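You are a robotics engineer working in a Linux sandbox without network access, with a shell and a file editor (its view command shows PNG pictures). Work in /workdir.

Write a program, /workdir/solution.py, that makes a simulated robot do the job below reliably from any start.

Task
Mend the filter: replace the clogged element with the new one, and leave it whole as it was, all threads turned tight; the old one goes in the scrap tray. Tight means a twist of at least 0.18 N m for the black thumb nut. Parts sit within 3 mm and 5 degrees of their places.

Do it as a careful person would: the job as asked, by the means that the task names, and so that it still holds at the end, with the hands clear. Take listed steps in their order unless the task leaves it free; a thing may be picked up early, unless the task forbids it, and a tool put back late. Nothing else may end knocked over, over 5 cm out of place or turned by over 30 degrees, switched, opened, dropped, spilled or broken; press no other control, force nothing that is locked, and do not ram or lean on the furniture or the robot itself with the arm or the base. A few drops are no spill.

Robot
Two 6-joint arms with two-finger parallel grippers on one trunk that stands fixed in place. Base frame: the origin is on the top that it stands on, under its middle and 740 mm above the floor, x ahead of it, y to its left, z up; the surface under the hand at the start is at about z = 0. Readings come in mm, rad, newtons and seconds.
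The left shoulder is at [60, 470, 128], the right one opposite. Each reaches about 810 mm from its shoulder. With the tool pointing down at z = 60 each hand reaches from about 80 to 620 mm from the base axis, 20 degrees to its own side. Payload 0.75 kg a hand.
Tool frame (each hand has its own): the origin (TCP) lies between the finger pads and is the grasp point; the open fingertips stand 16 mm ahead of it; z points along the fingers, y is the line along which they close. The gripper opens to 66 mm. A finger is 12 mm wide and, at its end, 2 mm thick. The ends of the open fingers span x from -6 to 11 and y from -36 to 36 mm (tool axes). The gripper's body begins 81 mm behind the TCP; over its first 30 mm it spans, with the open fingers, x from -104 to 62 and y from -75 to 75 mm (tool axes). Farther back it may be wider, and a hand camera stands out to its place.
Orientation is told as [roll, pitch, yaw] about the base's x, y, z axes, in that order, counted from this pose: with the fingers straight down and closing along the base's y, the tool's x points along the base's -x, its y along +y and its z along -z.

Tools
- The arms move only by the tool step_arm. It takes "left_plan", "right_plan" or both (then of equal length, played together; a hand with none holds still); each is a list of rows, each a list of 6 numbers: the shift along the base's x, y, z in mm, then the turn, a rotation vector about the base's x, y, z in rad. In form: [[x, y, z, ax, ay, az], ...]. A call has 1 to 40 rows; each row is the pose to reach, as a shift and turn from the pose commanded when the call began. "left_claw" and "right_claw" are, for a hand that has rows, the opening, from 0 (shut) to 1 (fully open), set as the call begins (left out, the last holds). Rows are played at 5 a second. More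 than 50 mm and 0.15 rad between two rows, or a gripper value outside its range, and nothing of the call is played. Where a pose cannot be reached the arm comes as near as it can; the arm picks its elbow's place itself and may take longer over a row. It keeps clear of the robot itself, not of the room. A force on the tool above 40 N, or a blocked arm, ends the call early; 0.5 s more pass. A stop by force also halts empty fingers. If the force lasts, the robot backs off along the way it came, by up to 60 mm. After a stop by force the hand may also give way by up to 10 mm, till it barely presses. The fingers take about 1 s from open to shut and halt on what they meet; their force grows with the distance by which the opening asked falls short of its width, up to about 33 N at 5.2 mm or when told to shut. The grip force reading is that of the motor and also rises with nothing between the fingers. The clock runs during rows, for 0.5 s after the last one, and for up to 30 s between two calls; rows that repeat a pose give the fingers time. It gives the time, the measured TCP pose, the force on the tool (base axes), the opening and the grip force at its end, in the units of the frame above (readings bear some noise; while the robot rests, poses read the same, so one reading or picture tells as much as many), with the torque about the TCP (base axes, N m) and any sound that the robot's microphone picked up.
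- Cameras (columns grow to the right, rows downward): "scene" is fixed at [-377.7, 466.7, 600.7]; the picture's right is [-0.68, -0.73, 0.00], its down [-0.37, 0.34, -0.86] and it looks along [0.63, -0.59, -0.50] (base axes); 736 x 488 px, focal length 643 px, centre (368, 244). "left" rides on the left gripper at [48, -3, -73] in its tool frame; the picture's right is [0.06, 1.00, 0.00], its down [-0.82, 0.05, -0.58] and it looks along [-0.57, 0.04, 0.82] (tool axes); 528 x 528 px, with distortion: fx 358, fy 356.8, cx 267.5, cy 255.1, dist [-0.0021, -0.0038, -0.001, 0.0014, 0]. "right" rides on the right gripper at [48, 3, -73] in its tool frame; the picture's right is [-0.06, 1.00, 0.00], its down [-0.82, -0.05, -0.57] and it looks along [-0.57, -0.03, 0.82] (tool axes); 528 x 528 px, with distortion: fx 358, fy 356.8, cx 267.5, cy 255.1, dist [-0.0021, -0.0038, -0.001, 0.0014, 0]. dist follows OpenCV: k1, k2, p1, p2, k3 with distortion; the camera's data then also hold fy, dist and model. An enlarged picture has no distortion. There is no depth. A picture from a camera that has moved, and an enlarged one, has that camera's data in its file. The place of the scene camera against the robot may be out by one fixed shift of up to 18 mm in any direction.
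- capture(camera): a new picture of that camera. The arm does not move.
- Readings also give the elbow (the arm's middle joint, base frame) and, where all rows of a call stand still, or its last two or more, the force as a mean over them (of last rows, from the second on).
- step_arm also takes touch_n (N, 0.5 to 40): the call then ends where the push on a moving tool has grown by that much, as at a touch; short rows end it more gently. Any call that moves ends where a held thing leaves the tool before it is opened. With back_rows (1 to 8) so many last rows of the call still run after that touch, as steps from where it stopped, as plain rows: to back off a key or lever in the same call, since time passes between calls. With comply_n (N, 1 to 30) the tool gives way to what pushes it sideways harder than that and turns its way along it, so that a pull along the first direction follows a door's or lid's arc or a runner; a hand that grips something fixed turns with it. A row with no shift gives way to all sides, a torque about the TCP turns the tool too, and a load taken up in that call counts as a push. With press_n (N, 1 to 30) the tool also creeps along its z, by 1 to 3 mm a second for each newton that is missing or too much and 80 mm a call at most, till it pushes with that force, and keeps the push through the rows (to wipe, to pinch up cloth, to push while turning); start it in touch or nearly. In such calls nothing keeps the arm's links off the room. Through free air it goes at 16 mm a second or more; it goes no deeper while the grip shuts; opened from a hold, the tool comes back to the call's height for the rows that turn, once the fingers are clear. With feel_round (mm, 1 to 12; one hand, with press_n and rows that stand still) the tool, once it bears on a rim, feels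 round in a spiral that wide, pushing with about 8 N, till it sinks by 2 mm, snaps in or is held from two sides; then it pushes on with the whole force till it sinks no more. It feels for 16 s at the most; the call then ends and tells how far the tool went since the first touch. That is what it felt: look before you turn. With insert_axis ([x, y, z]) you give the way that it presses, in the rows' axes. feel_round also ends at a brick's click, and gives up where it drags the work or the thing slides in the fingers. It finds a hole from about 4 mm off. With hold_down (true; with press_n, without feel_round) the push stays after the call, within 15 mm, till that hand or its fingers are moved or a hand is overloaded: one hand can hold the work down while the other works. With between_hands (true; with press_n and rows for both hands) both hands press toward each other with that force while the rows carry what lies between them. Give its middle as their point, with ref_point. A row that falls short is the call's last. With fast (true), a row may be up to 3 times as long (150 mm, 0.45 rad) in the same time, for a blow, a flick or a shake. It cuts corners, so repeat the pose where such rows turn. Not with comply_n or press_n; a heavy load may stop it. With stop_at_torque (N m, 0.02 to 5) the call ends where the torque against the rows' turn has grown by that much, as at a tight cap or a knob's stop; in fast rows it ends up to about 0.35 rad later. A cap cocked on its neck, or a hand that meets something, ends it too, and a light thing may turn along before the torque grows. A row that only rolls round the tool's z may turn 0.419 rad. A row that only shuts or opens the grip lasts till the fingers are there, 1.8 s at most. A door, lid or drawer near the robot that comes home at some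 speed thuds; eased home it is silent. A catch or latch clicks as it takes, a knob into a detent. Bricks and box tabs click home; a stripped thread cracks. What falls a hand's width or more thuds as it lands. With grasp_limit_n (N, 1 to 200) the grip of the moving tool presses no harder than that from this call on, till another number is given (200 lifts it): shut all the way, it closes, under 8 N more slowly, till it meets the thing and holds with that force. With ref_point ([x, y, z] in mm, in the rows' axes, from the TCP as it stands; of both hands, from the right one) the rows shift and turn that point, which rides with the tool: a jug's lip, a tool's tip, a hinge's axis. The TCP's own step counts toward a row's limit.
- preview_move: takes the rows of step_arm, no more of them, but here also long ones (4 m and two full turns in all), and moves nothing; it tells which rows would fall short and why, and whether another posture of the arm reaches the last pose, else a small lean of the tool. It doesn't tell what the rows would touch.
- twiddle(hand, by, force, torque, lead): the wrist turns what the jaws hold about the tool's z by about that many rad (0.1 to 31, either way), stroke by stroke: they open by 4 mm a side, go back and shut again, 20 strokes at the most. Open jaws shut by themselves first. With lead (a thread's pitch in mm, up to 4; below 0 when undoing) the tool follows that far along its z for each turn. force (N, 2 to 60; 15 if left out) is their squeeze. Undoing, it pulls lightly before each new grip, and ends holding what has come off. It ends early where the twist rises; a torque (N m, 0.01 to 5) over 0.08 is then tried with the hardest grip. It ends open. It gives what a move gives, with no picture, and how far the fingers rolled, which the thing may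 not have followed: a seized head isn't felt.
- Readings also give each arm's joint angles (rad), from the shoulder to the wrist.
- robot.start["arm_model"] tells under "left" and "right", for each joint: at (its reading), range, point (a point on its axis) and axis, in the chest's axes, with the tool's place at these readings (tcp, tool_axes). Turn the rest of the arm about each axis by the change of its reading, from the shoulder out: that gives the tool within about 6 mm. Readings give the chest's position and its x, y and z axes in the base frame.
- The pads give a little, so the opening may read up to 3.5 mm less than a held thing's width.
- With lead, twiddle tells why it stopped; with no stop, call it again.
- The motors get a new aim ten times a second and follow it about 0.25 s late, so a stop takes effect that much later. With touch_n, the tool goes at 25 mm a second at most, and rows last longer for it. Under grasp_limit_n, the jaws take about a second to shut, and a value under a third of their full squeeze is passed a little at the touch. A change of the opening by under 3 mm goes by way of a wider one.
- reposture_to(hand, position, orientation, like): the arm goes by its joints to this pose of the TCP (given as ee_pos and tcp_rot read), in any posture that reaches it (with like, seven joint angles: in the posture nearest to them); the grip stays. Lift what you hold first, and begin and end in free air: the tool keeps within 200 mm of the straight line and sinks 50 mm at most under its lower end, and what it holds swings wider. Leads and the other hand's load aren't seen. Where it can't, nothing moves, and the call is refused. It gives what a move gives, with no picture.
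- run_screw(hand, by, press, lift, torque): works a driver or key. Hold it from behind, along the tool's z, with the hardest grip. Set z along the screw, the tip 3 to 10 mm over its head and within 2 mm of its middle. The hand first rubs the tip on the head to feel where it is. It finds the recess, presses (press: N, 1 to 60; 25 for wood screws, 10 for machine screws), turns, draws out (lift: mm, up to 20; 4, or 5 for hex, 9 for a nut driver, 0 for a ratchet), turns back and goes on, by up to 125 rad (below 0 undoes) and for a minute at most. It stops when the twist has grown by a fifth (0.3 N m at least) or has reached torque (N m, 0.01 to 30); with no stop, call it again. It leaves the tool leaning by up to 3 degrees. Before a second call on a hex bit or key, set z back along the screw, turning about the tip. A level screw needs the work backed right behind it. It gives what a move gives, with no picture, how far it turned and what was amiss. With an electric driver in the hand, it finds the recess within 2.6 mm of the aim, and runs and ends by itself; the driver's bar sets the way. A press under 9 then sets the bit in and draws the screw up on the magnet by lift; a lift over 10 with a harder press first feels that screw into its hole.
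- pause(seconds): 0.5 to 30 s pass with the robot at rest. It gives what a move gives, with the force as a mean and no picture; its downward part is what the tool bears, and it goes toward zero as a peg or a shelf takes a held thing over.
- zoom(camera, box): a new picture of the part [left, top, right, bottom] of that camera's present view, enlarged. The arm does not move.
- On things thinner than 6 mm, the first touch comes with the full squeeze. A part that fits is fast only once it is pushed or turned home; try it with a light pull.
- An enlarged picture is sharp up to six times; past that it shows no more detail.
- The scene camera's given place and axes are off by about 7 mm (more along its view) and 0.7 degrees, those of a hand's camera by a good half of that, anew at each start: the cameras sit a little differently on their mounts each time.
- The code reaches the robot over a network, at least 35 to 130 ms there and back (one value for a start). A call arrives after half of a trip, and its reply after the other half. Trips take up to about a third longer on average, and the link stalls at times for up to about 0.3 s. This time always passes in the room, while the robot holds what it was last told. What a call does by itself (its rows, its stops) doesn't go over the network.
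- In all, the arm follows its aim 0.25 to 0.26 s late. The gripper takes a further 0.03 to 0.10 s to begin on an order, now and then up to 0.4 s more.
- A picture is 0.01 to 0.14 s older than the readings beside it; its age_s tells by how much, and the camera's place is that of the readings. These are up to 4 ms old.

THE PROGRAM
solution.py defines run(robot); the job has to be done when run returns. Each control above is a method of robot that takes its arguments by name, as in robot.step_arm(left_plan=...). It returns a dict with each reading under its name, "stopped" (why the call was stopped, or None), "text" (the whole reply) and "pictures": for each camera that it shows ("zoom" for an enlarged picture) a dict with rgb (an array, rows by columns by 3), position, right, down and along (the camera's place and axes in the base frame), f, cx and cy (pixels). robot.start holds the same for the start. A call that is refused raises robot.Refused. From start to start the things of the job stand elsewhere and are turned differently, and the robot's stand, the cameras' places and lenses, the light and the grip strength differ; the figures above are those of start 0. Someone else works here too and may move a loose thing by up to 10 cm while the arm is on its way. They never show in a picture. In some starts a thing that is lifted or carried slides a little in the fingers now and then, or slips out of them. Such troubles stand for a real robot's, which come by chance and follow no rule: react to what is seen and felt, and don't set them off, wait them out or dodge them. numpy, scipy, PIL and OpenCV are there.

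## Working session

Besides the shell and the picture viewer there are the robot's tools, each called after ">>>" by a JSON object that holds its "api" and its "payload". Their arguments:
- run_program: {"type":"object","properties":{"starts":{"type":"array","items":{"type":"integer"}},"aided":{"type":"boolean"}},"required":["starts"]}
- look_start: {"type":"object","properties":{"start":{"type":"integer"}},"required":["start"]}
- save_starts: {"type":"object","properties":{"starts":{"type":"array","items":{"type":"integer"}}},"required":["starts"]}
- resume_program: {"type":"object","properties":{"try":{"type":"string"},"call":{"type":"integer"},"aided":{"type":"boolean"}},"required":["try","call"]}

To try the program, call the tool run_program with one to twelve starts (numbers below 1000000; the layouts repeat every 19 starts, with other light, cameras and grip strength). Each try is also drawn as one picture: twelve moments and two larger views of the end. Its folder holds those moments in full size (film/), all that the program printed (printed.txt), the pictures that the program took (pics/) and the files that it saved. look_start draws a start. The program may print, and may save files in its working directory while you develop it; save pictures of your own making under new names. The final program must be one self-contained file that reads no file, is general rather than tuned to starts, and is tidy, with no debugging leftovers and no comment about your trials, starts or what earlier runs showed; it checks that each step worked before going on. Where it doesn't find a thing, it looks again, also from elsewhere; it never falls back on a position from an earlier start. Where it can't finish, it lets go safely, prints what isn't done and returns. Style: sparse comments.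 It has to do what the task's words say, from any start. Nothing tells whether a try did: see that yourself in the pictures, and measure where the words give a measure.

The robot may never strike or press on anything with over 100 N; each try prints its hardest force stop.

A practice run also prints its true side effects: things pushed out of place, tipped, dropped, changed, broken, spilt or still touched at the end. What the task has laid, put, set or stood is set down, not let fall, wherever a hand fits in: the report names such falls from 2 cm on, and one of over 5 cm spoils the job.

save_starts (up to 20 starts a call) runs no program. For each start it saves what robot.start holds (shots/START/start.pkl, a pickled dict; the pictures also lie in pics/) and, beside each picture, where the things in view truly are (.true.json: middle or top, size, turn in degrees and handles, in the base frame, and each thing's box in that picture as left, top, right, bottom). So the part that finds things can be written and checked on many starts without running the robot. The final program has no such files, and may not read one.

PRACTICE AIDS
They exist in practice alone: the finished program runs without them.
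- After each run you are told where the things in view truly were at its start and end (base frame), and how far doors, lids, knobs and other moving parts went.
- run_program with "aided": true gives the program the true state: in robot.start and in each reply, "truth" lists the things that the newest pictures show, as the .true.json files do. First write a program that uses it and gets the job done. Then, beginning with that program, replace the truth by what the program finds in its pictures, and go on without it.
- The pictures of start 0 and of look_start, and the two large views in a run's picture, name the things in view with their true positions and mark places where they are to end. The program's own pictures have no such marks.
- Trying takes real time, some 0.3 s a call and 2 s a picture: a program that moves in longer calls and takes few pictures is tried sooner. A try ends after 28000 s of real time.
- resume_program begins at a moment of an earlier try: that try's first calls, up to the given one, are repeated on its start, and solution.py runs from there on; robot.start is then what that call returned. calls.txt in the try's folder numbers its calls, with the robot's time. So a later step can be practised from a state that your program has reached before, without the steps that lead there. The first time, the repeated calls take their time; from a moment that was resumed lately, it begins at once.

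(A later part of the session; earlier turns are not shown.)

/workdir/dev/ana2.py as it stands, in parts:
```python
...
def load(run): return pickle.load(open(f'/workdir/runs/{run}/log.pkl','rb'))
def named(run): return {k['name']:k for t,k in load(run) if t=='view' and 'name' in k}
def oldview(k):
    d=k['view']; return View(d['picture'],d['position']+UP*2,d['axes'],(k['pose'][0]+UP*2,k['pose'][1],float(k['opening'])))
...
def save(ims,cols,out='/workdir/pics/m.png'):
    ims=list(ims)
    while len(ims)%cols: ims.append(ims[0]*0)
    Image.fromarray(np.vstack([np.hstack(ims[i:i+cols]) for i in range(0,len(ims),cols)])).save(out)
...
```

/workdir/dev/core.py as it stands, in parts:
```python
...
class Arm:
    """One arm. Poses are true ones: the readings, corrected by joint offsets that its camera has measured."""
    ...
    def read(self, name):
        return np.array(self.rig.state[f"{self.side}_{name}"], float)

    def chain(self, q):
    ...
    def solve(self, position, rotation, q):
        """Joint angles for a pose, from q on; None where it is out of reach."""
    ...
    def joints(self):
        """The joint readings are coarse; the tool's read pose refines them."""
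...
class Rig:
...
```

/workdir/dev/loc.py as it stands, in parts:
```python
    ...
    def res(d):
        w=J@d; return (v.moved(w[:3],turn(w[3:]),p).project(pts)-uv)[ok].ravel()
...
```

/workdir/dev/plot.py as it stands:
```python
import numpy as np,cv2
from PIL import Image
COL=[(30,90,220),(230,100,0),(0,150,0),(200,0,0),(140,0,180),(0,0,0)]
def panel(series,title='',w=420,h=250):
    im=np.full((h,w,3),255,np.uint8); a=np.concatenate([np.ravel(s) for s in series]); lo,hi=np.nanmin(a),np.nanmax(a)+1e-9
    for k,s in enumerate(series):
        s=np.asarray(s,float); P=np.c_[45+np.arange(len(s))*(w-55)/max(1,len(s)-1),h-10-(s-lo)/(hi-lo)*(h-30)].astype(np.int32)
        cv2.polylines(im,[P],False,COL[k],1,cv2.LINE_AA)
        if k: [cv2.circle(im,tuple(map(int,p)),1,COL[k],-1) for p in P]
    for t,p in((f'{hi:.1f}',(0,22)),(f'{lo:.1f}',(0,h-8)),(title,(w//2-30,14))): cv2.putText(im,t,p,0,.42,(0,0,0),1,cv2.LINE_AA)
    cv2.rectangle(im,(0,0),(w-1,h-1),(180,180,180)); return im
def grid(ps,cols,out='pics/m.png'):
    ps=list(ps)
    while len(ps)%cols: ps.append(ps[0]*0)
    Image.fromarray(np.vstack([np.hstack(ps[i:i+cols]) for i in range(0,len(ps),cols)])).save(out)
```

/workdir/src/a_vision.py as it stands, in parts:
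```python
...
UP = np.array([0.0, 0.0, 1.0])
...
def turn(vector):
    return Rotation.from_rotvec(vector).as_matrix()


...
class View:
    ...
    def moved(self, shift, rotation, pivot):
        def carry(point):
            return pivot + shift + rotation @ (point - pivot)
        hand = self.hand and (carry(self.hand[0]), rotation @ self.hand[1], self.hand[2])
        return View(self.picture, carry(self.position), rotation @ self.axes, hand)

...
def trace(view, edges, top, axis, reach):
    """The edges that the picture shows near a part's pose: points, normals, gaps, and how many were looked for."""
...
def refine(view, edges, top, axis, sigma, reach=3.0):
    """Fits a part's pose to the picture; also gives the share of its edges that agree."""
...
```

View /workdir/pics/m.png

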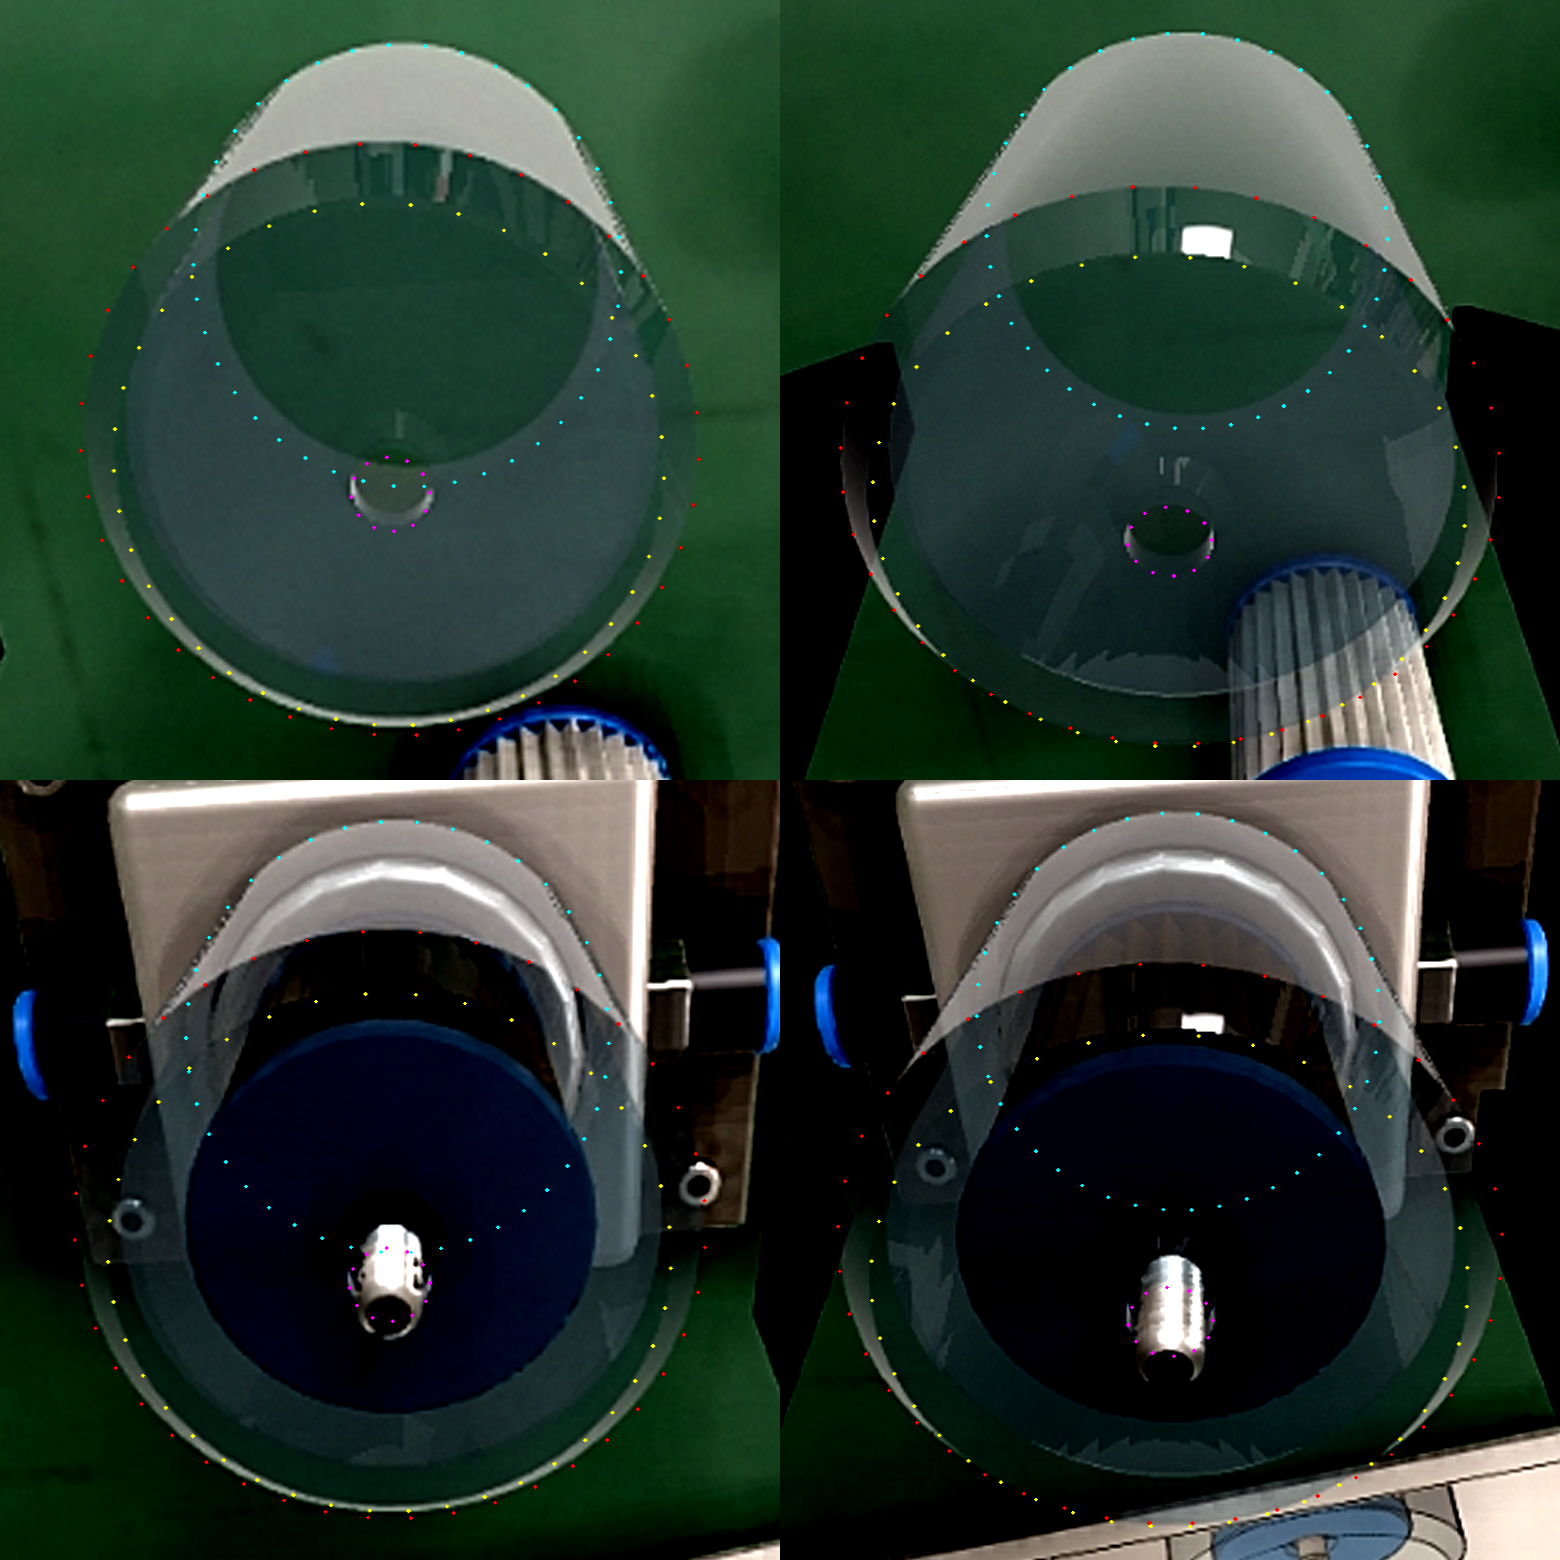

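```bash
cd /workdir; cat > /tmp/a.py <<'E'
exec(open('/workdir/dev/ana2.py').read())
N=named('009_start0'); c=np.array([205,-10,0.]); ims=[]
D=np.array([0.58,-1.38,-0.17,2.18,0.99,-0.12])+[0,.3,0.5,0,-.6,-.2]
def V(n): return oldview(N[n]).moved(D[:3],turn(D[3:]/200),c+UP*127)
for R,d,rt in itertools.product((28.4,28.6),(4,4.5,5),(24.5,25)):
  out=[]
  for name,top in(('bowl on table',[169,-222,72]),('bowl low',None),('bowl on rod near',c+UP*116),('at bowl',c+UP*116)):
    v=V(name); p,r,_=v.hand; top=np.array(top,float) if top is not None else p+UP*8.5
    E=((R, d, 72.0, "lower sides", "any"), (rt, 0.0, 0.0, "upper", "any"), (R, d, d, "lower", "any"),(3.6,0,0,'upper','any'))
    t,a,s=refine(v,E,top,UP,[4,4,4,.02,.02,.02],2); G=trace(v,E,t,a,.5)[2]
    out.append(f'{(t-top)[0]:5.2f} {(t-top)[2]:5.2f} {a[0]*57.3:5.2f} {np.median(abs(G)):.3f}')
  print(R,d,rt,' | '.join(out))
E
python /tmp/a.py 2>&1 | grep -v Warn; python - <<'E'
import pickle,json,glob,numpy as np
for s in range(19):
    T={}
    for f in glob.glob(f'/workdir/shots/{s}/pics/*.true.json'):
        for t in json.load(open(f))['things']:
            if 'centre' in t: T[t['name']]=t
    st=pickle.load(open(f'/workdir/shots/{s}/start.pkl','rb'))
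    g=lambda n:(tuple(int(x) for x in T[n]['centre'][:2])+(int(T[n]['yaw']),)) if n in T else None
    print(s,'filter',g('black thumb nut'),'el',g('element'),'tray',g('scrap tray'),'leaf',g('filter leaflet'),'L',st['left_ee_pos'],'R',st['right_ee_pos'],'cam',np.round(st['pictures']['scene']['position']))
print(st['arm_model']['right']['range'])
E
```

```text
28.4 4 24.5 -0.47  0.43 -0.02 0.110 | -0.67  1.16  0.43 0.075 | -0.91  3.28 -0.11 0.146 | -0.73  1.52 -0.17 0.119
28.4 4 25 -0.28 -0.47  0.08 0.094 | -0.53  0.60  0.51 0.096 | -0.61  1.23 -0.02 0.113 | -0.59  0.94 -0.10 0.118
28.4 4.5 24.5 -0.40  0.32  0.03 0.112 | -0.55  1.08  0.53 0.074 | -0.83  3.24 -0.05 0.145 | -0.62  1.46 -0.08 0.119
28.4 4.5 25 -0.22 -0.56  0.13 0.090 | -0.41  0.54  0.61 0.079 | -0.52  1.14  0.04 0.128 | -0.47  0.90 -0.01 0.103
28.4 5 24.5 -0.32  0.21  0.09 0.114 | -0.41  0.96  0.64 0.068 | -0.76  3.16  0.01 0.151 | -0.51  1.42  0.01 0.119
28.4 5 25 -0.14 -0.66  0.18 0.092 | -0.28  0.42  0.71 0.070 | -0.43  1.05  0.12 0.127 | -0.35  0.84  0.09 0.092
28.6 4 24.5 -0.19 -0.07 -0.01 0.145 | -0.41  0.90  0.45 0.081 | -0.67  3.10 -0.10 0.153 | -0.46  1.23 -0.15 0.119
28.6 4 25 -0.02 -0.92  0.08 0.093 | -0.26  0.35  0.53 0.088 | -0.36  0.99 -0.01 0.118 | -0.32  0.75 -0.09 0.103
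28.6 4.5 24.5 -0.11 -0.20  0.05 0.147 | -0.27  0.79  0.56 0.081 | -0.60  3.13 -0.04 0.155 | -0.32  1.14 -0.05 0.120
28.6 4.5 25  0.05 -1.01  0.13 0.080 | -0.12  0.24  0.63 0.083 | -0.29  1.11  0.05 0.142 | -0.21  0.70  0.01 0.114
28.6 5 24.5 -0.03 -0.31  0.11 0.143 | -0.14  0.72  0.66 0.080 | -0.51  3.01  0.02 0.148 | -0.21  1.10  0.04 0.122
28.6 5 25  0.11 -1.11  0.19 0.085 |  0.00  0.16  0.74 0.080 | -0.23  1.28  0.12 0.157 | -0.09  0.62  0.10 0.120
0 filter (205, -10, -90) el (258, -204, 82) tray (161, 153, -62) leaf (457, -102, -79) L [268.1, 105.6, 284.0] R [300.6, -185.6, 284.7] cam [-378.  467.  601.]
1 filter (155, -10, -90) el (192, -146, -69) tray (84, 151, -99) leaf (410, -22, -85) L [271.5, 97.6, 283.9] R [312.1, -165.7, 284.5] cam [-210.  454.  804.]
2 filter (255, -60, -90) el (302, 32, 51) tray (254, 190, -75) leaf (565, -43, -71) L [309.4, 170.8, 284.7] R [282.8, -59.2, 283.6] cam [-441.  707.  835.]
3 filter (255, -110, -90) el (267, -247, 132) tray None leaf (542, -168, -83) L [397.0, 469.3, 279.2] R [302.0, -326.8, 285.7] cam [-482.  741. 1083.]
4 filter (155, -10, -90) el (78, -103, 148) tray (223, 170, -81) leaf (374, -148, -91) L [316.4, 156.1, 284.8] R [272.5, -94.4, 283.7] cam [-371.  540.  634.]
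5 filter (155, -110, -90) el (150, -251, -115) tray None leaf (469, -272, -89) L [397.0, 469.6, 279.4] R [392.5, -435.5, 285.3] cam [-246.  533.  907.]
6 filter (105, -10, -90) el (70, -129, -120) tray (137, 131, -107) leaf (458, -15, -98) L [269.1, 104.2, 284.4] R [316.5, -156.0, 284.1] cam [-253.  524.  692.]
7 filter (155, -60, -90) el (129, -159, 80) tray (116, 133, -90) leaf (469, -97, -106) L [284.7, 46.1, 283.4] R [369.4, -330.6, 285.1] cam [-278.  834.  814.]
8 filter (205, -10, -90) el (230, -185, -32) tray (274, 211, -77) leaf (493, 46, -90) L [267.4, 108.5, 284.0] R [325.4, -137.8, 284.1] cam [-288.  468.  702.]
9 filter (205, -110, -90) el (252, -15, 169) tray (190, 107, -83) leaf (447, -78, -82) L [277.0, 79.3, 283.4] R [283.4, -211.3, 284.7] cam [-187.  434.  723.]
10 filter (205, -10, -90) el (88, -216, -130) tray (92, 180, -79) leaf (472, -160, -82) L [278.4, 75.7, 283.6] R [300.6, -185.0, 284.9] cam [-201.  378.  900.]
11 filter (255, -110, -90) el (190, -194, -127) tray None leaf (585, -146, -106) L [396.7, 471.0, 279.8] R [329.7, -350.5, 285.2] cam [ 67. 694. 785.]
12 filter (205, -10, -90) el (258, -220, -116) tray (239, 205, -109) leaf (532, 33, -99) L [321.5, 145.6, 284.3] R [269.9, -103.6, 312.2] cam [-268. -436.  643.]
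13 filter (205, -60, -90) el (224, -284, -67) tray (222, 146, -85) leaf (476, -199, -89) L [285.5, 41.9, 283.4] R [275.5, -222.3, 335.3] cam [-246.  478. 1160.]
14 filter (155, -10, -90) el (176, -206, 66) tray (100, 205, -106) leaf (448, -87, -71) L [321.5, 146.4, 284.4] R [312.0, -164.7, 284.3] cam [-370.  534.  611.]
15 filter (255, -60, -90) el (163, -119, -72) tray (230, 159, -78) leaf (551, -98, -72) L [273.6, 90.5, 284.4] R [315.1, -158.6, 283.8] cam [-526.  651.  872.]
16 filter (255, -10, -90) el (316, -290, -47) tray (274, 223, -121) leaf (505, 67, -88) L [278.8, 73.6, 283.4] R [312.7, -162.7, 284.3] cam [-90.  32. 995.]
17 filter (205, -10, -90) el (169, -256, 32) tray (103, 213, -87) leaf (492, 58, -97) L [271.7, 97.2, 284.0] R [313.4, -162.6, 283.7] cam [-350. -479.  682.]
18 filter (205, -10, -90) el (266, -139, -18) tray (90, 162, -58) leaf (530, 27, -100) L [273.6, 93.2, 283.6] R [311.9, -165.8, 284.4] cam [-407.  923. 1374.]
[[-3.05433, 3.05433], [-1.81514, 1.22173], [0.0, 0.0], [0.03491, 3.10669], [-3.05433, 3.05433], [-1.8326, 2.19911], [-3.05433, 3.05433]]
```

```bash
cd /workdir; python - <<'E'
import pickle,json,glob,numpy as np
from PIL import Image
for s in (3,5,11):
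    for f in sorted(glob.glob(f'/workdir/shots/{s}/pics/*.true.json')):
        print(s,f[-20:],[(t['name'],t.get('centre') or t.get('top')) for t in json.load(open(f))['things']])
ims=[]
for s in (3,5,11):
    st=pickle.load(open(f'/workdir/shots/{s}/start.pkl','rb'))
    ims.append(np.hstack([st['pictures'][k]['rgb'][:488] for k in('scene','left','right')]))
Image.fromarray(np.vstack(ims)).save('pics/m.png')
E
```

```text
3 s/000_left.true.json [('element', [267.0, -247.0, 28.0]), ('clear filter bowl', [255.0, -110.0, 80.0]), ('black thumb nut', [255.0, -110.0, 126.0]), ('clogged element', [255.0, -110.0, 79.0]), ('scrap tray', [173.0, 78.0, 4.0]), ('medium yellow-capped cup', [433.0, 525.0, 84.0]), ('small yellow-capped cup', [461.0, 460.0, 79.0]), ('large blue-capped cup', [457.0, 590.0, 88.0]), ('large yellow-capped cup', [429.0, 660.0, 88.0]), ('medium yellow-capped cup', [459.0, 725.0, 84.0]), ('filter leaflet', [542.0, -168.0, 133.0])]
3 /000_right.true.json [('element', [267.0, -247.0, 28.0]), ('clear filter bowl', [255.0, -110.0, 80.0]), ('black thumb nut', [255.0, -110.0, 126.0]), ('clogged element', [255.0, -110.0, 79.0]), ('scrap tray', [173.0, 78.0, 4.0]), ('medium yellow-capped cup', [433.0, 525.0, 84.0]), ('small yellow-capped cup', [461.0, 460.0, 79.0]), ('large blue-capped cup', [457.0, 590.0, 88.0]), ('large yellow-capped cup', [429.0, 660.0, 88.0]), ('medium yellow-capped cup', [459.0, 725.0, 84.0]), ('filter leaflet', [542.0, -168.0, 133.0])]
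3 /000_scene.true.json [('element', [267.0, -247.0, 28.0]), ('clear filter bowl', [255.0, -110.0, 80.0]), ('black thumb nut', [255.0, -110.0, 126.0]), ('clogged element', [255.0, -110.0, 79.0]), ('scrap tray', [173.0, 78.0, 4.0]), ('medium yellow-capped cup', [433.0, 525.0, 84.0]), ('small yellow-capped cup', [461.0, 460.0, 79.0]), ('large blue-capped cup', [457.0, 590.0, 88.0]), ('large yellow-capped cup', [429.0, 660.0, 88.0]), ('medium yellow-capped cup', [459.0, 725.0, 84.0]), ('filter leaflet', [542.0, -168.0, 133.0])]
5 s/000_left.true.json [('element', [150.0, -251.0, 28.0]), ('clear filter bowl', [155.0, -110.0, 80.0]), ('black thumb nut', [155.0, -110.0, 126.0]), ('clogged element', [155.0, -110.0, 79.0]), ('scrap tray', [295.0, 54.0, 4.0]), ('small yellow-capped cup', [361.0, 460.0, 79.0]), ('medium yellow-capped cup', [333.0, 525.0, 84.0]), ('large blue-capped cup', [357.0, 590.0, 88.0]), ('filter leaflet', [469.0, -272.0, 133.0]), ('large yellow-capped cup', [329.0, 660.0, 88.0])]
5 /000_right.true.json [('element', [150.0, -251.0, 28.0]), ('clear filter bowl', [155.0, -110.0, 80.0]), ('black thumb nut', [155.0, -110.0, 126.0]), ('clogged element', [155.0, -110.0, 79.0]), ('scrap tray', [295.0, 54.0, 4.0]), ('small yellow-capped cup', [361.0, 460.0, 79.0]), ('medium yellow-capped cup', [333.0, 525.0, 84.0]), ('large blue-capped cup', [357.0, 590.0, 88.0]), ('filter leaflet', [469.0, -272.0, 133.0]), ('large yellow-capped cup', [329.0, 660.0, 88.0])]
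5 /000_scene.true.json [('element', [150.0, -251.0, 28.0]), ('clear filter bowl', [155.0, -110.0, 80.0]), ('black thumb nut', [155.0, -110.0, 126.0]), ('clogged element', [155.0, -110.0, 79.0]), ('scrap tray', [295.0, 54.0, 4.0]), ('small yellow-capped cup', [361.0, 460.0, 79.0]), ('medium yellow-capped cup', [333.0, 525.0, 84.0]), ('large blue-capped cup', [357.0, 590.0, 88.0]), ('filter leaflet', [469.0, -272.0, 133.0]), ('large yellow-capped cup', [329.0, 660.0, 88.0])]
11 s/000_left.true.json [('element', [190.0, -194.0, 28.0]), ('clear filter bowl', [255.0, -110.0, 80.0]), ('black thumb nut', [255.0, -110.0, 126.0]), ('clogged element', [255.0, -110.0, 79.0]), ('medium yellow-capped cup', [433.0, 525.0, 84.0]), ('small yellow-capped cup', [461.0, 460.0, 79.0]), ('large blue-capped cup', [457.0, 590.0, 88.0]), ('large yellow-capped cup', [429.0, 660.0, 88.0]), ('filter leaflet', [585.0, -146.0, 133.0])]
11 /000_right.true.json [('element', [190.0, -194.0, 28.0]), ('clear filter bowl', [255.0, -110.0, 80.0]), ('black thumb nut', [255.0, -110.0, 126.0]), ('clogged element', [255.0, -110.0, 79.0]), ('medium yellow-capped cup', [433.0, 525.0, 84.0]), ('small yellow-capped cup', [461.0, 460.0, 79.0]), ('large blue-capped cup', [457.0, 590.0, 88.0]), ('large yellow-capped cup', [429.0, 660.0, 88.0]), ('filter leaflet', [585.0, -146.0, 133.0])]
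11 /000_scene.true.json [('element', [190.0, -194.0, 28.0]), ('clear filter bowl', [255.0, -110.0, 80.0]), ('black thumb nut', [255.0, -110.0, 126.0]), ('clogged element', [255.0, -110.0, 79.0]), ('medium yellow-capped cup', [433.0, 525.0, 84.0]), ('small yellow-capped cup', [461.0, 460.0, 79.0]), ('large blue-capped cup', [457.0, 590.0, 88.0]), ('large yellow-capped cup', [429.0, 660.0, 88.0]), ('filter leaflet', [585.0, -146.0, 133.0])]
```

View /workdir/pics/m.png

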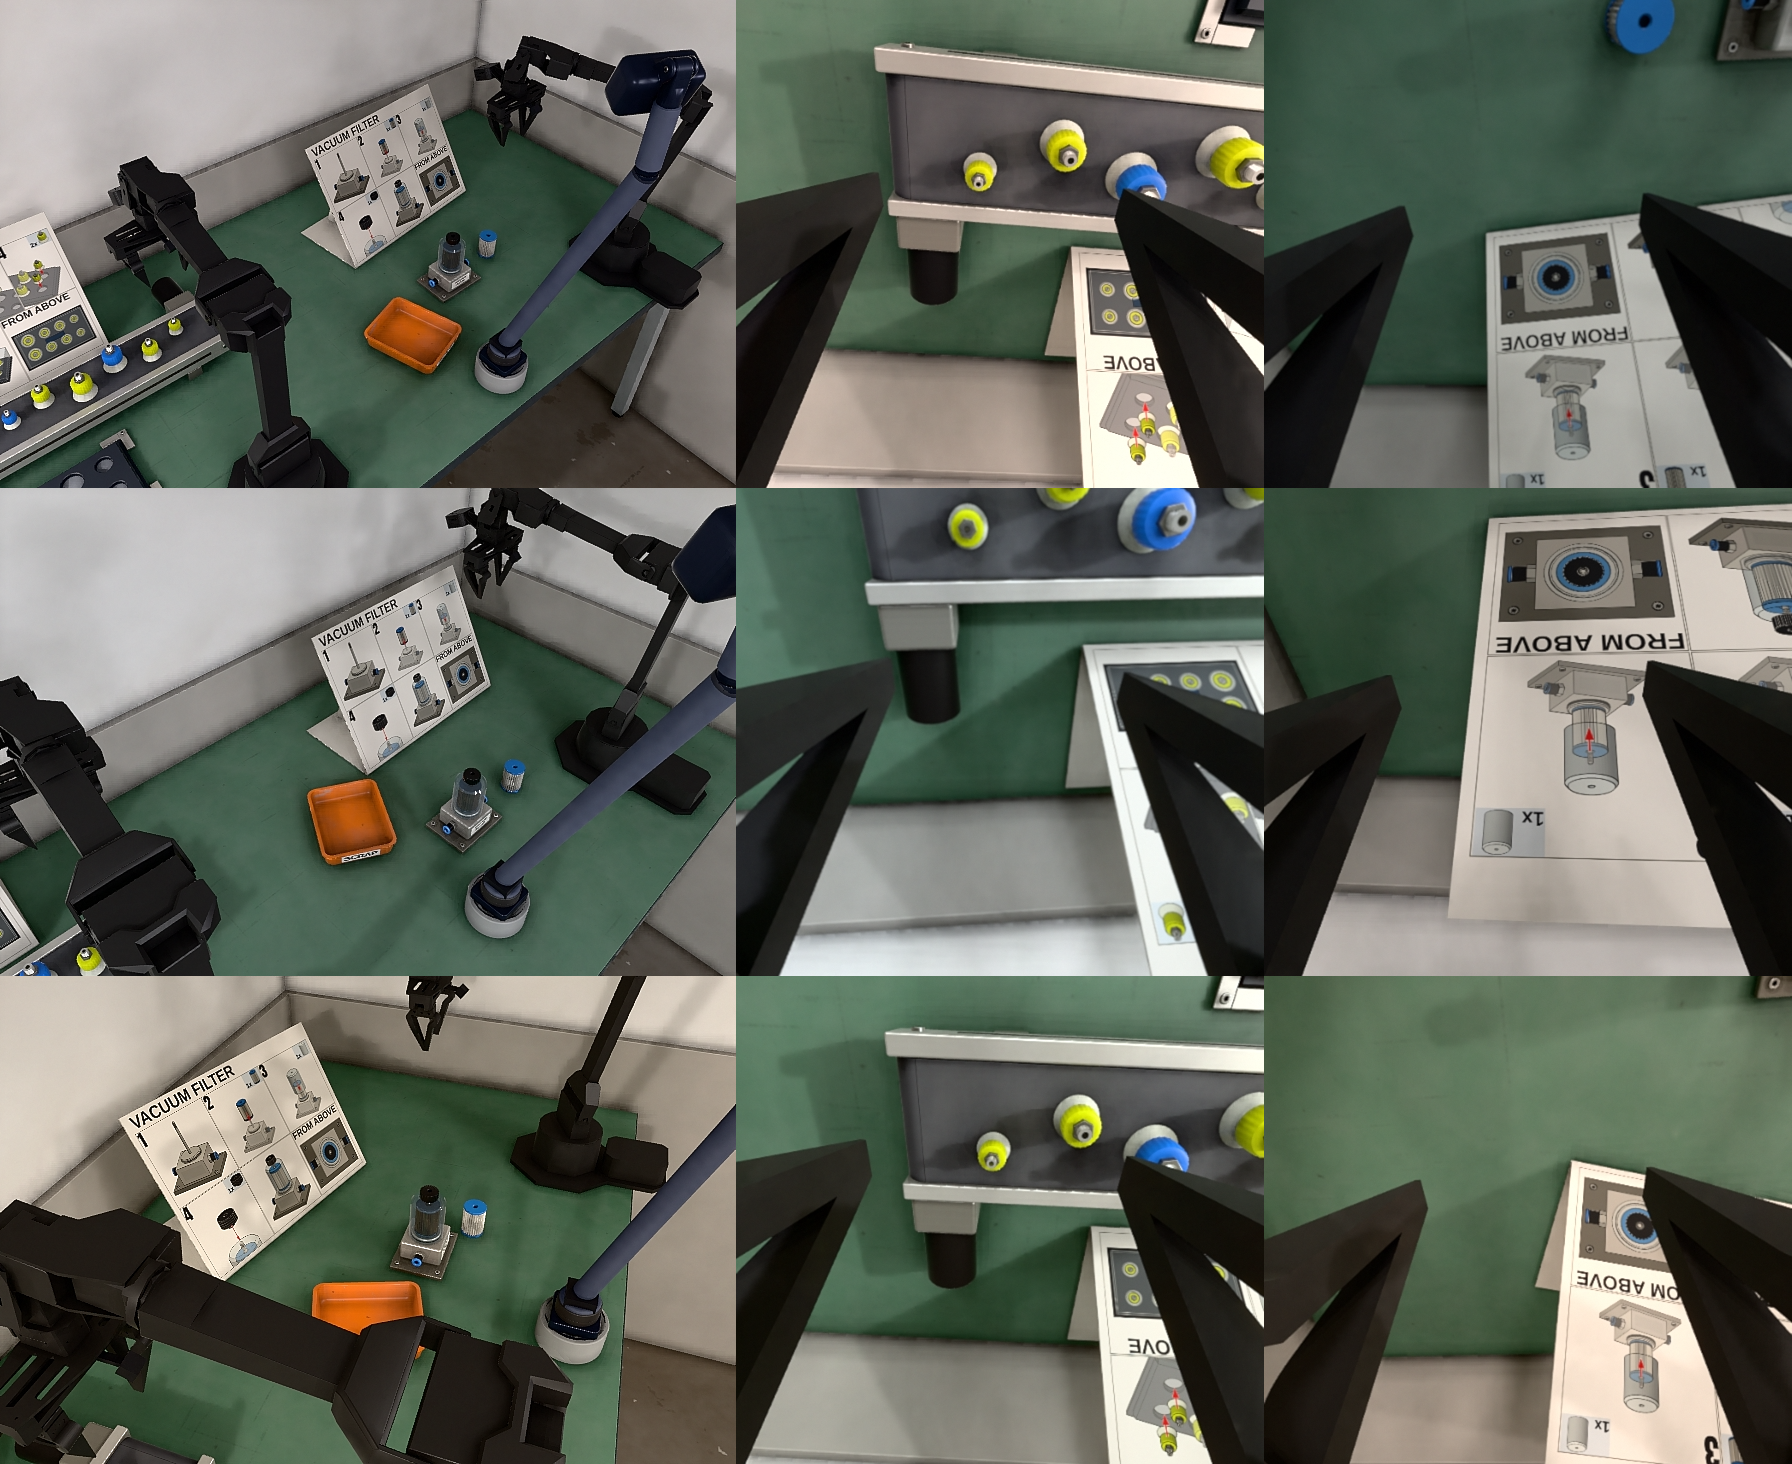

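```bash
cd /workdir; cat > /tmp/a.py <<'E'
exec(open('/workdir/dev/ana.py').read())
exec(open('/workdir/dev/plot.py').read())
class Rb: pass
rows=[]
for run,s in(('009_start0',0),('010_start0',0),('006_start3',3),('006_start16',16)):
    rb=Rb(); rb.start=pickle.load(open(f'/workdir/shots/{s}/start.pkl','rb')); rig=Rig(rb); A=Arm(rig,'right')
    P=None; out=[]
    for t,k in load(run):
        if t!='step_arm': continue
        rig.state=k['res']; q=A.joints()
        if P is None: P,R,_=A.chain(q); qp=q; continue
        if 'right_plan' not in k['args']: continue
        r=np.array(k['args']['right_plan'][-1]); P=P+r[:3]; R=turn(r[3:])@R
        qc=A.solve(P,R,q); J=A.chain(q)[2]
        tau=-(J[:3].T@A.read('ft_force')/1000+J[3:].T@A.read('moment'))
        if k['res']['stopped']: break
        out.append(np.r_[(qc-q)*1e3,tau,(q-qp)*1e3,len(k['args']['right_plan'])]); qp=q
    o=np.array(out); rows.append(o)
    print(run,len(o))
    for j in range(6):
        a=np.polyfit(o[:,6+j],o[:,j],1); res=o[:,j]-np.polyval(a,o[:,6+j])
        up=o[:,12+j]>3; dn=o[:,12+j]<-3; lg=o[:,18]>2
        f=lambda m:f'{o[m,6+j].mean():6.2f}±{o[m,6+j].std():.2f}({m.sum()})' if m.any() else '      -      '
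        print(j,'mrad/Nm',a.round(1),'res',res.std().round(2),'tau up long',f(up&lg),'short',f(up&~lg),'down long',f(dn&lg),'short',f(dn&~lg))
o=rows[0]
for r in o[:75]: print(r[:6].round(0),r[6:12].round(2),r[12:].round(0))
E
python /tmp/a.py 2>&1 | grep -v Warn
```

```text
009_start0 96
0 mrad/Nm [0.9 8.9] res 2.41 tau up long  -0.05±0.30(8) short   0.01±0.14(4) down long  -0.14±0.20(7) short  -0.15±0.00(1)
1 mrad/Nm [  6.  -14.4] res 12.09 tau up long   1.03±2.13(14) short   0.36±0.87(4) down long  -0.96±0.86(11) short  -0.41±0.57(5)
2 mrad/Nm [ 1.4 21.5] res 10.97 tau up long   1.70±1.02(14) short   1.70±0.97(6) down long  -1.56±1.61(13) short  -2.53±0.94(4)
3 mrad/Nm [  7.9 -18.8] res 3.26 tau up long  -0.01±0.06(6) short   0.08±0.04(6) down long  -0.11±0.07(6) short  -0.15±0.06(7)
4 mrad/Nm [  0.6 -25.5] res 6.67 tau up long  -0.75±1.29(12) short  -0.92±1.17(11) down long   0.23±1.27(17) short   0.78±1.08(10)
5 mrad/Nm [-75.5  13.5] res 7.51 tau up long  -0.00±0.04(7) short   0.00±0.02(5) down long  -0.01±0.03(11) short   0.02±0.02(3)
010_start0 2
0 mrad/Nm [ 6.1 -4.2] res 0.0 tau up long       -       short       -       down long  -0.05±0.01(2) short       -      
1 mrad/Nm [131.6 -25.8] res 0.0 tau up long   0.45±0.00(1) short       -       down long   0.18±0.00(1) short       -      
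2 mrad/Nm [16.8 -9.3] res 0.0 tau up long   1.35±0.51(2) short       -       down long       -       short       -      
3 mrad/Nm [-10.    5.5] res 0.0 tau up long  -0.00±0.05(2) short       -       down long       -       short       -      
4 mrad/Nm [  6.7 -18.8] res 0.0 tau up long       -       short       -       down long   0.58±0.66(2) short       -      
5 mrad/Nm [-127.2   -3. ] res 0.0 tau up long   0.01±0.03(2) short       -       down long       -       short       -      
006_start3 112
0 mrad/Nm [ 4.1 -4.3] res 2.4 tau up long   0.18±0.24(9) short   0.07±0.18(17) down long  -0.11±0.29(9) short  -0.12±0.14(17)
1 mrad/Nm [ 8.  -4.6] res 8.66 tau up long   0.13±0.71(11) short   0.22±0.64(16) down long  -0.48±0.66(10) short  -0.53±0.51(12)
2 mrad/Nm [ 2.7 -6.5] res 3.67 tau up long   1.78±0.88(14) short   1.12±0.96(20) down long  -1.31±0.82(12) short  -1.21±0.68(21)
3 mrad/Nm [7.5 7.5] res 3.01 tau up long   0.08±0.11(10) short   0.03±0.09(19) down long  -0.08±0.12(11) short  -0.04±0.10(14)
4 mrad/Nm [0.7 1.8] res 3.74 tau up long   0.82±0.93(12) short   0.42±0.85(16) down long   0.07±1.18(12) short   0.21±0.90(17)
5 mrad/Nm [24.3 -4.2] res 2.92 tau up long   0.01±0.02(11) short   0.02±0.02(17) down long  -0.02±0.03(11) short  -0.01±0.03(13)
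006_start16 112
0 mrad/Nm [ 2.  -2.8] res 3.16 tau up long   0.12±0.13(9) short   0.15±0.18(14) down long  -0.03±0.26(7) short  -0.06±0.28(18)
1 mrad/Nm [3.8 0.6] res 11.36 tau up long  -0.23±1.01(8) short  -0.58±1.22(10) down long  -0.26±0.92(7) short  -0.56±1.10(7)
2 mrad/Nm [  1.7 -18.2] res 5.73 tau up long   1.61±1.59(13) short   1.29±1.43(23) down long  -1.54±0.95(13) short  -1.23±1.12(21)
3 mrad/Nm [8.5 5.4] res 2.68 tau up long   0.08±0.06(10) short   0.05±0.08(17) down long  -0.06±0.08(11) short  -0.06±0.09(17)
4 mrad/Nm [0.5 9.1] res 4.49 tau up long   0.44±1.46(13) short   0.44±1.35(15) down long   0.37±1.75(13) short   0.41±1.10(17)
5 mrad/Nm [18.5 -2.6] res 2.75 tau up long   0.02±0.02(12) short   0.02±0.02(16) down long  -0.01±0.03(10) short  -0.02±0.02(12)
[  7. -22.  37. -18. -30.  -1.] [-0.19 -1.72 -3.26 -0.03 -2.41 -0.03] [  -29.    35.  -232.   102.   166. -1236.    21.]
[  7. -25.  46. -18. -34.   0.] [-0.05  1.    0.79 -0.01  0.17 -0.03] [-0.  3. -8.  0.  4. -1.  5.]
[  7. -26.  45. -18. -34.   0.] [-0.33  1.32  1.32 -0.16  0.48 -0.01] [ 0.  0.  0. -0.  0. -0.  5.]
[  8. -25.  43. -18. -32.   0.] [0.47 1.   1.02 0.18 0.37 0.02] [-0. -0.  2. -0. -2. -0.  5.]
[  8. -26.  45. -18. -34.   0.] [-0.1  -1.35 -2.19 -0.   -1.52  0.  ] [ 0.  1. -2.  0.  1.  0.  5.]
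[  8. -26.  46. -18. -33.   0.] [ 0.32  0.23 -0.58  0.17 -0.78  0.02] [-0.  0. -0. -0. -0. -0.  5.]
[  8. -26.  46. -18. -33.   0.] [-0.12 -0.41 -0.87 -0.03 -0.69 -0.01] [-0. -0.  0.  0. -0.  0.  5.]
[  8. -27.  48. -18. -34.   0.] [-0.17 -1.23 -2.22 -0.02 -1.63 -0.03] [-0.  1. -2. -0.  1. -0.  5.]
[  8. -27.  48. -18. -34.   0.] [ 0.15 -0.08 -0.67  0.07 -0.68  0.01] [0. 0. 0. 0. 0. 0. 5.]
[  8. -28.  48. -18. -34.   0.] [-0.25 -0.79 -1.94 -0.05 -1.61  0.02] [-0.  0. -1.  0. -0. -0.  5.]
[ 10. -34.  28. -20. -31.   9.] [-0.08  0.42  3.24 -0.01  2.57 -0.01] [  22.  -70.  348.  -86. -256.  -42.    4.]
[ 12. -30.  17. -20. -24.  14.] [-0.25 -0.34  1.68 -0.04  1.55  0.04] [  0. -16.   1.  -3.  -9.  -2.   2.]
[  9. -29.  17. -14. -24.   9.] [ 0.11 -0.59  1.28  0.07  1.34  0.02] [ 4. -1.  0. -0.  1.  5.  2.]
[  9. -29.  17. -19. -25.   9.] [-0.12 -0.87  0.71 -0.06  1.   -0.01] [ 0. -0. -0. -0. -0.  0.  2.]
[  9. -29.  17. -21. -25.   9.] [ 0.15 -0.4   0.86  0.08  0.93 -0.01] [ 0. -0. -0.  0. -0.  0.  2.]
[  9. -28.  20. -22. -26.   9.] [-0.07 -1.9  -2.13 -0.14 -0.7   0.01] [ 0. -0. -3. -2.  1. -0.  2.]
[  8. -28.  25. -20. -27.   8.] [-0.16 -1.36 -0.95 -0.17 -0.03  0.01] [ 0. -0. -4. -4.  4.  0.  2.]
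[  7. -28.  27. -16. -24.   9.] [-0.49  0.34  2.82 -0.17  2.2   0.01] [-1. -0.  6. -0. -7. -0.  2.]
[  8. -28.  27. -17. -22.   9.] [-0.11  0.31  2.38  0.05  1.95 -0.02] [-0. -0.  0.  4.  0. -0.  2.]
[  9.  -5.  30. -17. -33.  11.] [ 0.03  1.41  0.96  0.08 -0.04  0.03] [  -0.    7.  168.    1. -166.    0.    4.]
[ 11.  -5.  31. -19. -32.  14.] [-0.25  1.2   0.82  0.03 -0.1  -0.01] [ 0.  4.  1.  3. -7. -3.  2.]
[  6.  -7.  29. -18. -28.  14.] [ 0.34  2.36  1.99  0.15  0.38 -0.  ] [ 5.  2.  2. -1. -5.  0.  6.]
[  7. -31.  13. -21. -21.  16.] [-0.15 -1.74 -0.56 -0.16  0.64 -0.  ] [  -8.  -11. -116.    1.  128.   -2.    3.]
[ 13. -23.  31. -22. -36.  15.] [ 0.15  0.13  2.4   0.08  1.37 -0.  ] [  48. -458.  613.   -3. -155.   58.    8.]
[ 11.  10.  16. -22. -29.  23.] [-0.16  1.01  1.07 -0.11  0.04 -0.04] [   3.  170.  298.   -4. -475.   -4.    9.]
[ 11.  13.  11. -25. -26.  27.] [-0.34  0.99  0.95 -0.04  0.    0.02] [ -0.  54.  27.   7. -66.  -7.   6.]
[ 12.  28.   3. -28. -43.  28.] [-0.22  5.02 -0.29 -0.16 -2.72 -0.08] [-1.  4.  1.  0. -4.  4.  4.]
[  6.  25.  10. -30. -19.  32.] [-0.68  3.2   1.71 -0.27 -0.38 -0.06] [  6.   3.  -7.   2. -24.  -4.   4.]
[ 10. -10.   0. -25. -19.  30.] [-0.24 -1.76 -1.55 -0.22  0.04 -0.  ] [-12. -82. -47.  -6. 172.   0.   3.]
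[ 12.  -6.   1. -25. -19.  32.] [ 0.05 -1.02 -0.06 -0.05  0.34 -0.02] [-2. -4. -1.  0.  0. -2.  2.]
[ 15. -21.  13. -19. -20.  24.] [ 0.02 -1.41 -0.91 -0.03  0.4  -0.  ] [   6. -136. -302.   -1.  426.    4.    9.]
[  6.  -4.  12. -18. -23.  10.] [ 0.1  -1.15 -3.17 -0.08 -2.08  0.04] [ -41.  456. -638.    2.  181.  -40.    8.]
[  5.  -7.  14. -18. -21.   7.] [-0.17 -1.23 -3.42 -0.2  -2.26 -0.02] [-2.  3. -9. -0.  5. -0.  2.]
[  8.  -7.  14. -21. -17.  11.] [-0.58  0.45 -0.18 -0.24 -0.46 -0.01] [-3. -0. -0. -0. -0. -4.  2.]
[  8.  -8.  15. -17. -19.  11.] [ 0.36 -1.08 -2.44  0.12 -1.44 -0.02] [ 0.  1. -1.  2.  6.  0.  2.]
[  8.  -8.  17. -14. -21.  11.] [-0.27 -1.   -2.92 -0.15 -1.98 -0.02] [-0.  0. -2. -0.  3. -0.  2.]
[  8. -10.  18. -12. -22.  11.] [ 0.04 -1.5  -3.34 -0.03 -2.07 -0.  ] [ 0.  1. -0. -0. -0.  0.  2.]
[  9. -10.  19. -18. -25.  11.] [ 0.48 -0.24 -1.39  0.13 -1.17 -0.01] [-1.  0. -2.  9.  3. -0.  2.]
[  9. -10.  20. -22. -26.  11.] [-0.26 -0.38 -1.32 -0.17 -1.05  0.02] [ 0.  0. -0. -0. -0.  0.  2.]
[  9. -10.  20. -17. -25.  11.] [-0.33  0.14 -0.83 -0.15 -0.91  0.02] [-0.  0. -1. -8. -3. -0.  2.]
[ 12.  -7.  26. -18. -22.  15.] [-0.34  1.49  1.35 -0.04  0.21  0.  ] [   0.    2.  166.   -4. -179.    0.    3.]
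[ 11. -29.  25. -18. -27.  15.] [ 0.02 -0.68  0.88  0.12  0.94  0.03] [ 4. -0.  4.  2.  8.  0.  2.]
[  9. -33.  25. -20. -30.  15.] [-0.02 -0.98 -0.37 -0.03  0.26 -0.02] [-1. -0. -0.  2. -0. -0.  2.]
[  8. -37.  26. -20. -32.  16.] [-0.48 -0.81  0.63 -0.27  0.9  -0.02] [ 1. -1. -1. -2. -0.  0.  2.]
[  7. -29.  22. -20. -21.  16.] [ 0.17 -1.02  0.75  0.07  1.28  0.01] [  0. -12.   5.  -0. -14.  -0.   2.]
[  6.  -9.  16. -20. -16.  18.] [ 0.07  0.79  0.88  0.11  0.26 -0.  ] [-1.  0. -0.  0.  2. -2.  2.]
[  6.  -4.  15. -18. -16.  13.] [-0.22 -0.02 -1.39 -0.22 -1.01  0.02] [-0.  0.  0. -2.  5.  6.  2.]
[  6. -10.  20. -15. -27.  11.] [ 0.44 -1.1  -2.97  0.12 -1.78  0.03] [ 0. 12. -7. -2. 13.  0.  2.]
[  7. -11.  21. -20. -29.  13.] [-0.02  0.23 -0.65  0.06 -0.84 -0.01] [-1.  0. -0.  7. -2. -2.  2.]
[  9.  -7.  31. -22. -34.  13.] [-0.37  1.79  1.39 -0.23  0.09 -0.08] [  -1.   20.   85.   -1. -110.   -2.    3.]
[  9.  -7.  21. -18. -25.  14.] [-0.34  0.98  1.42 -0.18  0.48 -0.03] [-0. -0. 10. -0. -5. -0.  2.]
[ 11.  -7.  16. -22. -26.  14.] [ 0.48 -0.99 -3.16  0.05 -1.9  -0.  ] [-0.  1. -2.  0.  5.  0.  2.]
[ 11. -30.  13. -21. -30.  19.] [ 0.47 -1.5  -0.47  0.15  0.43  0.03] [ 1. -0.  0. -2. -2. -5.  2.]
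[  7. -28.   9. -18. -25.  17.] [-0.22 -1.43  0.06 -0.03  0.64  0.01] [ 5. -2. -3. -3. -1.  5.  2.]
[  7. -25.  11. -19. -23.  18.] [-0.18 -1.66  0.36 -0.18  0.94 -0.02] [ 0. -2. -2. -5. -7. -0.  2.]
[  7. -26.  12. -20. -15.  17.] [-0.2  -0.81  0.78 -0.04  1.1   0.02] [-0.  0. -1.  0. -2. -0.  2.]
[  8. -25.  12. -18. -14.  17.] [ 0.09 -0.97  1.14 -0.04  1.57 -0.04] [-1. -1.  1. -2.  7. -0.  2.]
[  6. -24.  20. -17. -21.  17.] [-0.06 -0.01  2.85  0.13  2.43 -0.01] [-1. -1.  3.  7.  2.  2.  2.]
[  6. -20.  14. -21. -10.  15.] [-0.41  0.03  3.4  -0.09  2.68 -0.01] [  1.  -4.   6.   3. -11.   2.   6.]
[  7. -30.   3. -19. -10.  16.] [-0.43 -2.21 -0.93 -0.17  0.53  0.  ] [ -4.  -4. -55.  -1.  73.  -6.   6.]
[  8. -17.  26. -20. -27.  13.] [-0.05 -1.2  -3.34 -0.14 -2.4   0.04] [  -0.   10. -327.    2.  319.   -1.   14.]
[ 11. -23.  35. -15. -28.  20.] [-0.23 -0.15  2.05 -0.03  1.34  0.  ] [-109. -753.  951.   -2. -217. -107.   13.]
[ 14.   7.  20. -22. -31.  23.] [ 0.19  0.54  0.45  0.11 -0.15 -0.01] [  -3.  132.  362.    5. -471.    6.    9.]
[ 16.  27.  27. -27. -51.  33.] [ 0.15  6.03  3.66  0.13 -1.69 -0.03] [  1.  37.  40.  -0. -84. -13.  12.]
[ 16.  15.  19. -27. -35.  34.] [-0.08  0.65  0.81 -0.12 -0.07 -0.07] [  0.  12.   8.  -0. -16.  -1.   4.]
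[ 19. -11.   8. -27. -24.  37.] [ 0.04 -1.14 -1.01 -0.04  0.31 -0.01] [   0.  -97. -105.   -0.  185.    1.    4.]
[ 13. -15.   8. -20. -17.  23.] [-0.21 -1.11 -1.24 -0.16  0.23  0.03] [   9.  -77. -205.   -8.  285.   14.    5.]
[ 11. -12.  22. -17. -27.  14.] [ 0.21 -1.09 -3.24  0.05 -2.19  0.06] [ 101.  738. -930.    1.  212.  105.   13.]
[  7. -31.  28. -16. -29.   8.] [ 0.14 -0.    1.76  0.09  1.46  0.01] [ 6. -1.  0.  2. -1.  5.  2.]
[  7. -41.  34. -20. -31.   5.] [-0.15 -0.16  1.93  0.02  1.83 -0.06] [-4. -4. -0.  6. -0. -2.  2.]
[  7. -37.  31. -23. -27.  10.] [-0.32  0.49  3.23 -0.11  2.61  0.03] [ -0. -14.   8.  -0.  -7.  -8.   2.]
[  7. -36.  31. -21. -25.  10.] [-0.44  0.37  3.3  -0.11  2.76 -0.02] [-0. -1.  1. -5.  0. -0.  2.]
[  7. -34.  29. -19. -23.  10.] [-0.06  0.6   3.38 -0.02  2.65 -0.02] [-0. -2.  2. -0.  0. -0.  2.]
[  7. -34.  29. -17. -26.  10.] [ 0.16 -0.14  1.63  0.07  1.59  0.01] [ 0. -0. -0. -0.  0. -0.  2.]
[  7. -34.  29. -15. -27.  10.] [ 0.05 -0.9   0.11 -0.06  0.68 -0.01] [-0. -0.  0. -0.  0. -0.  2.]
```

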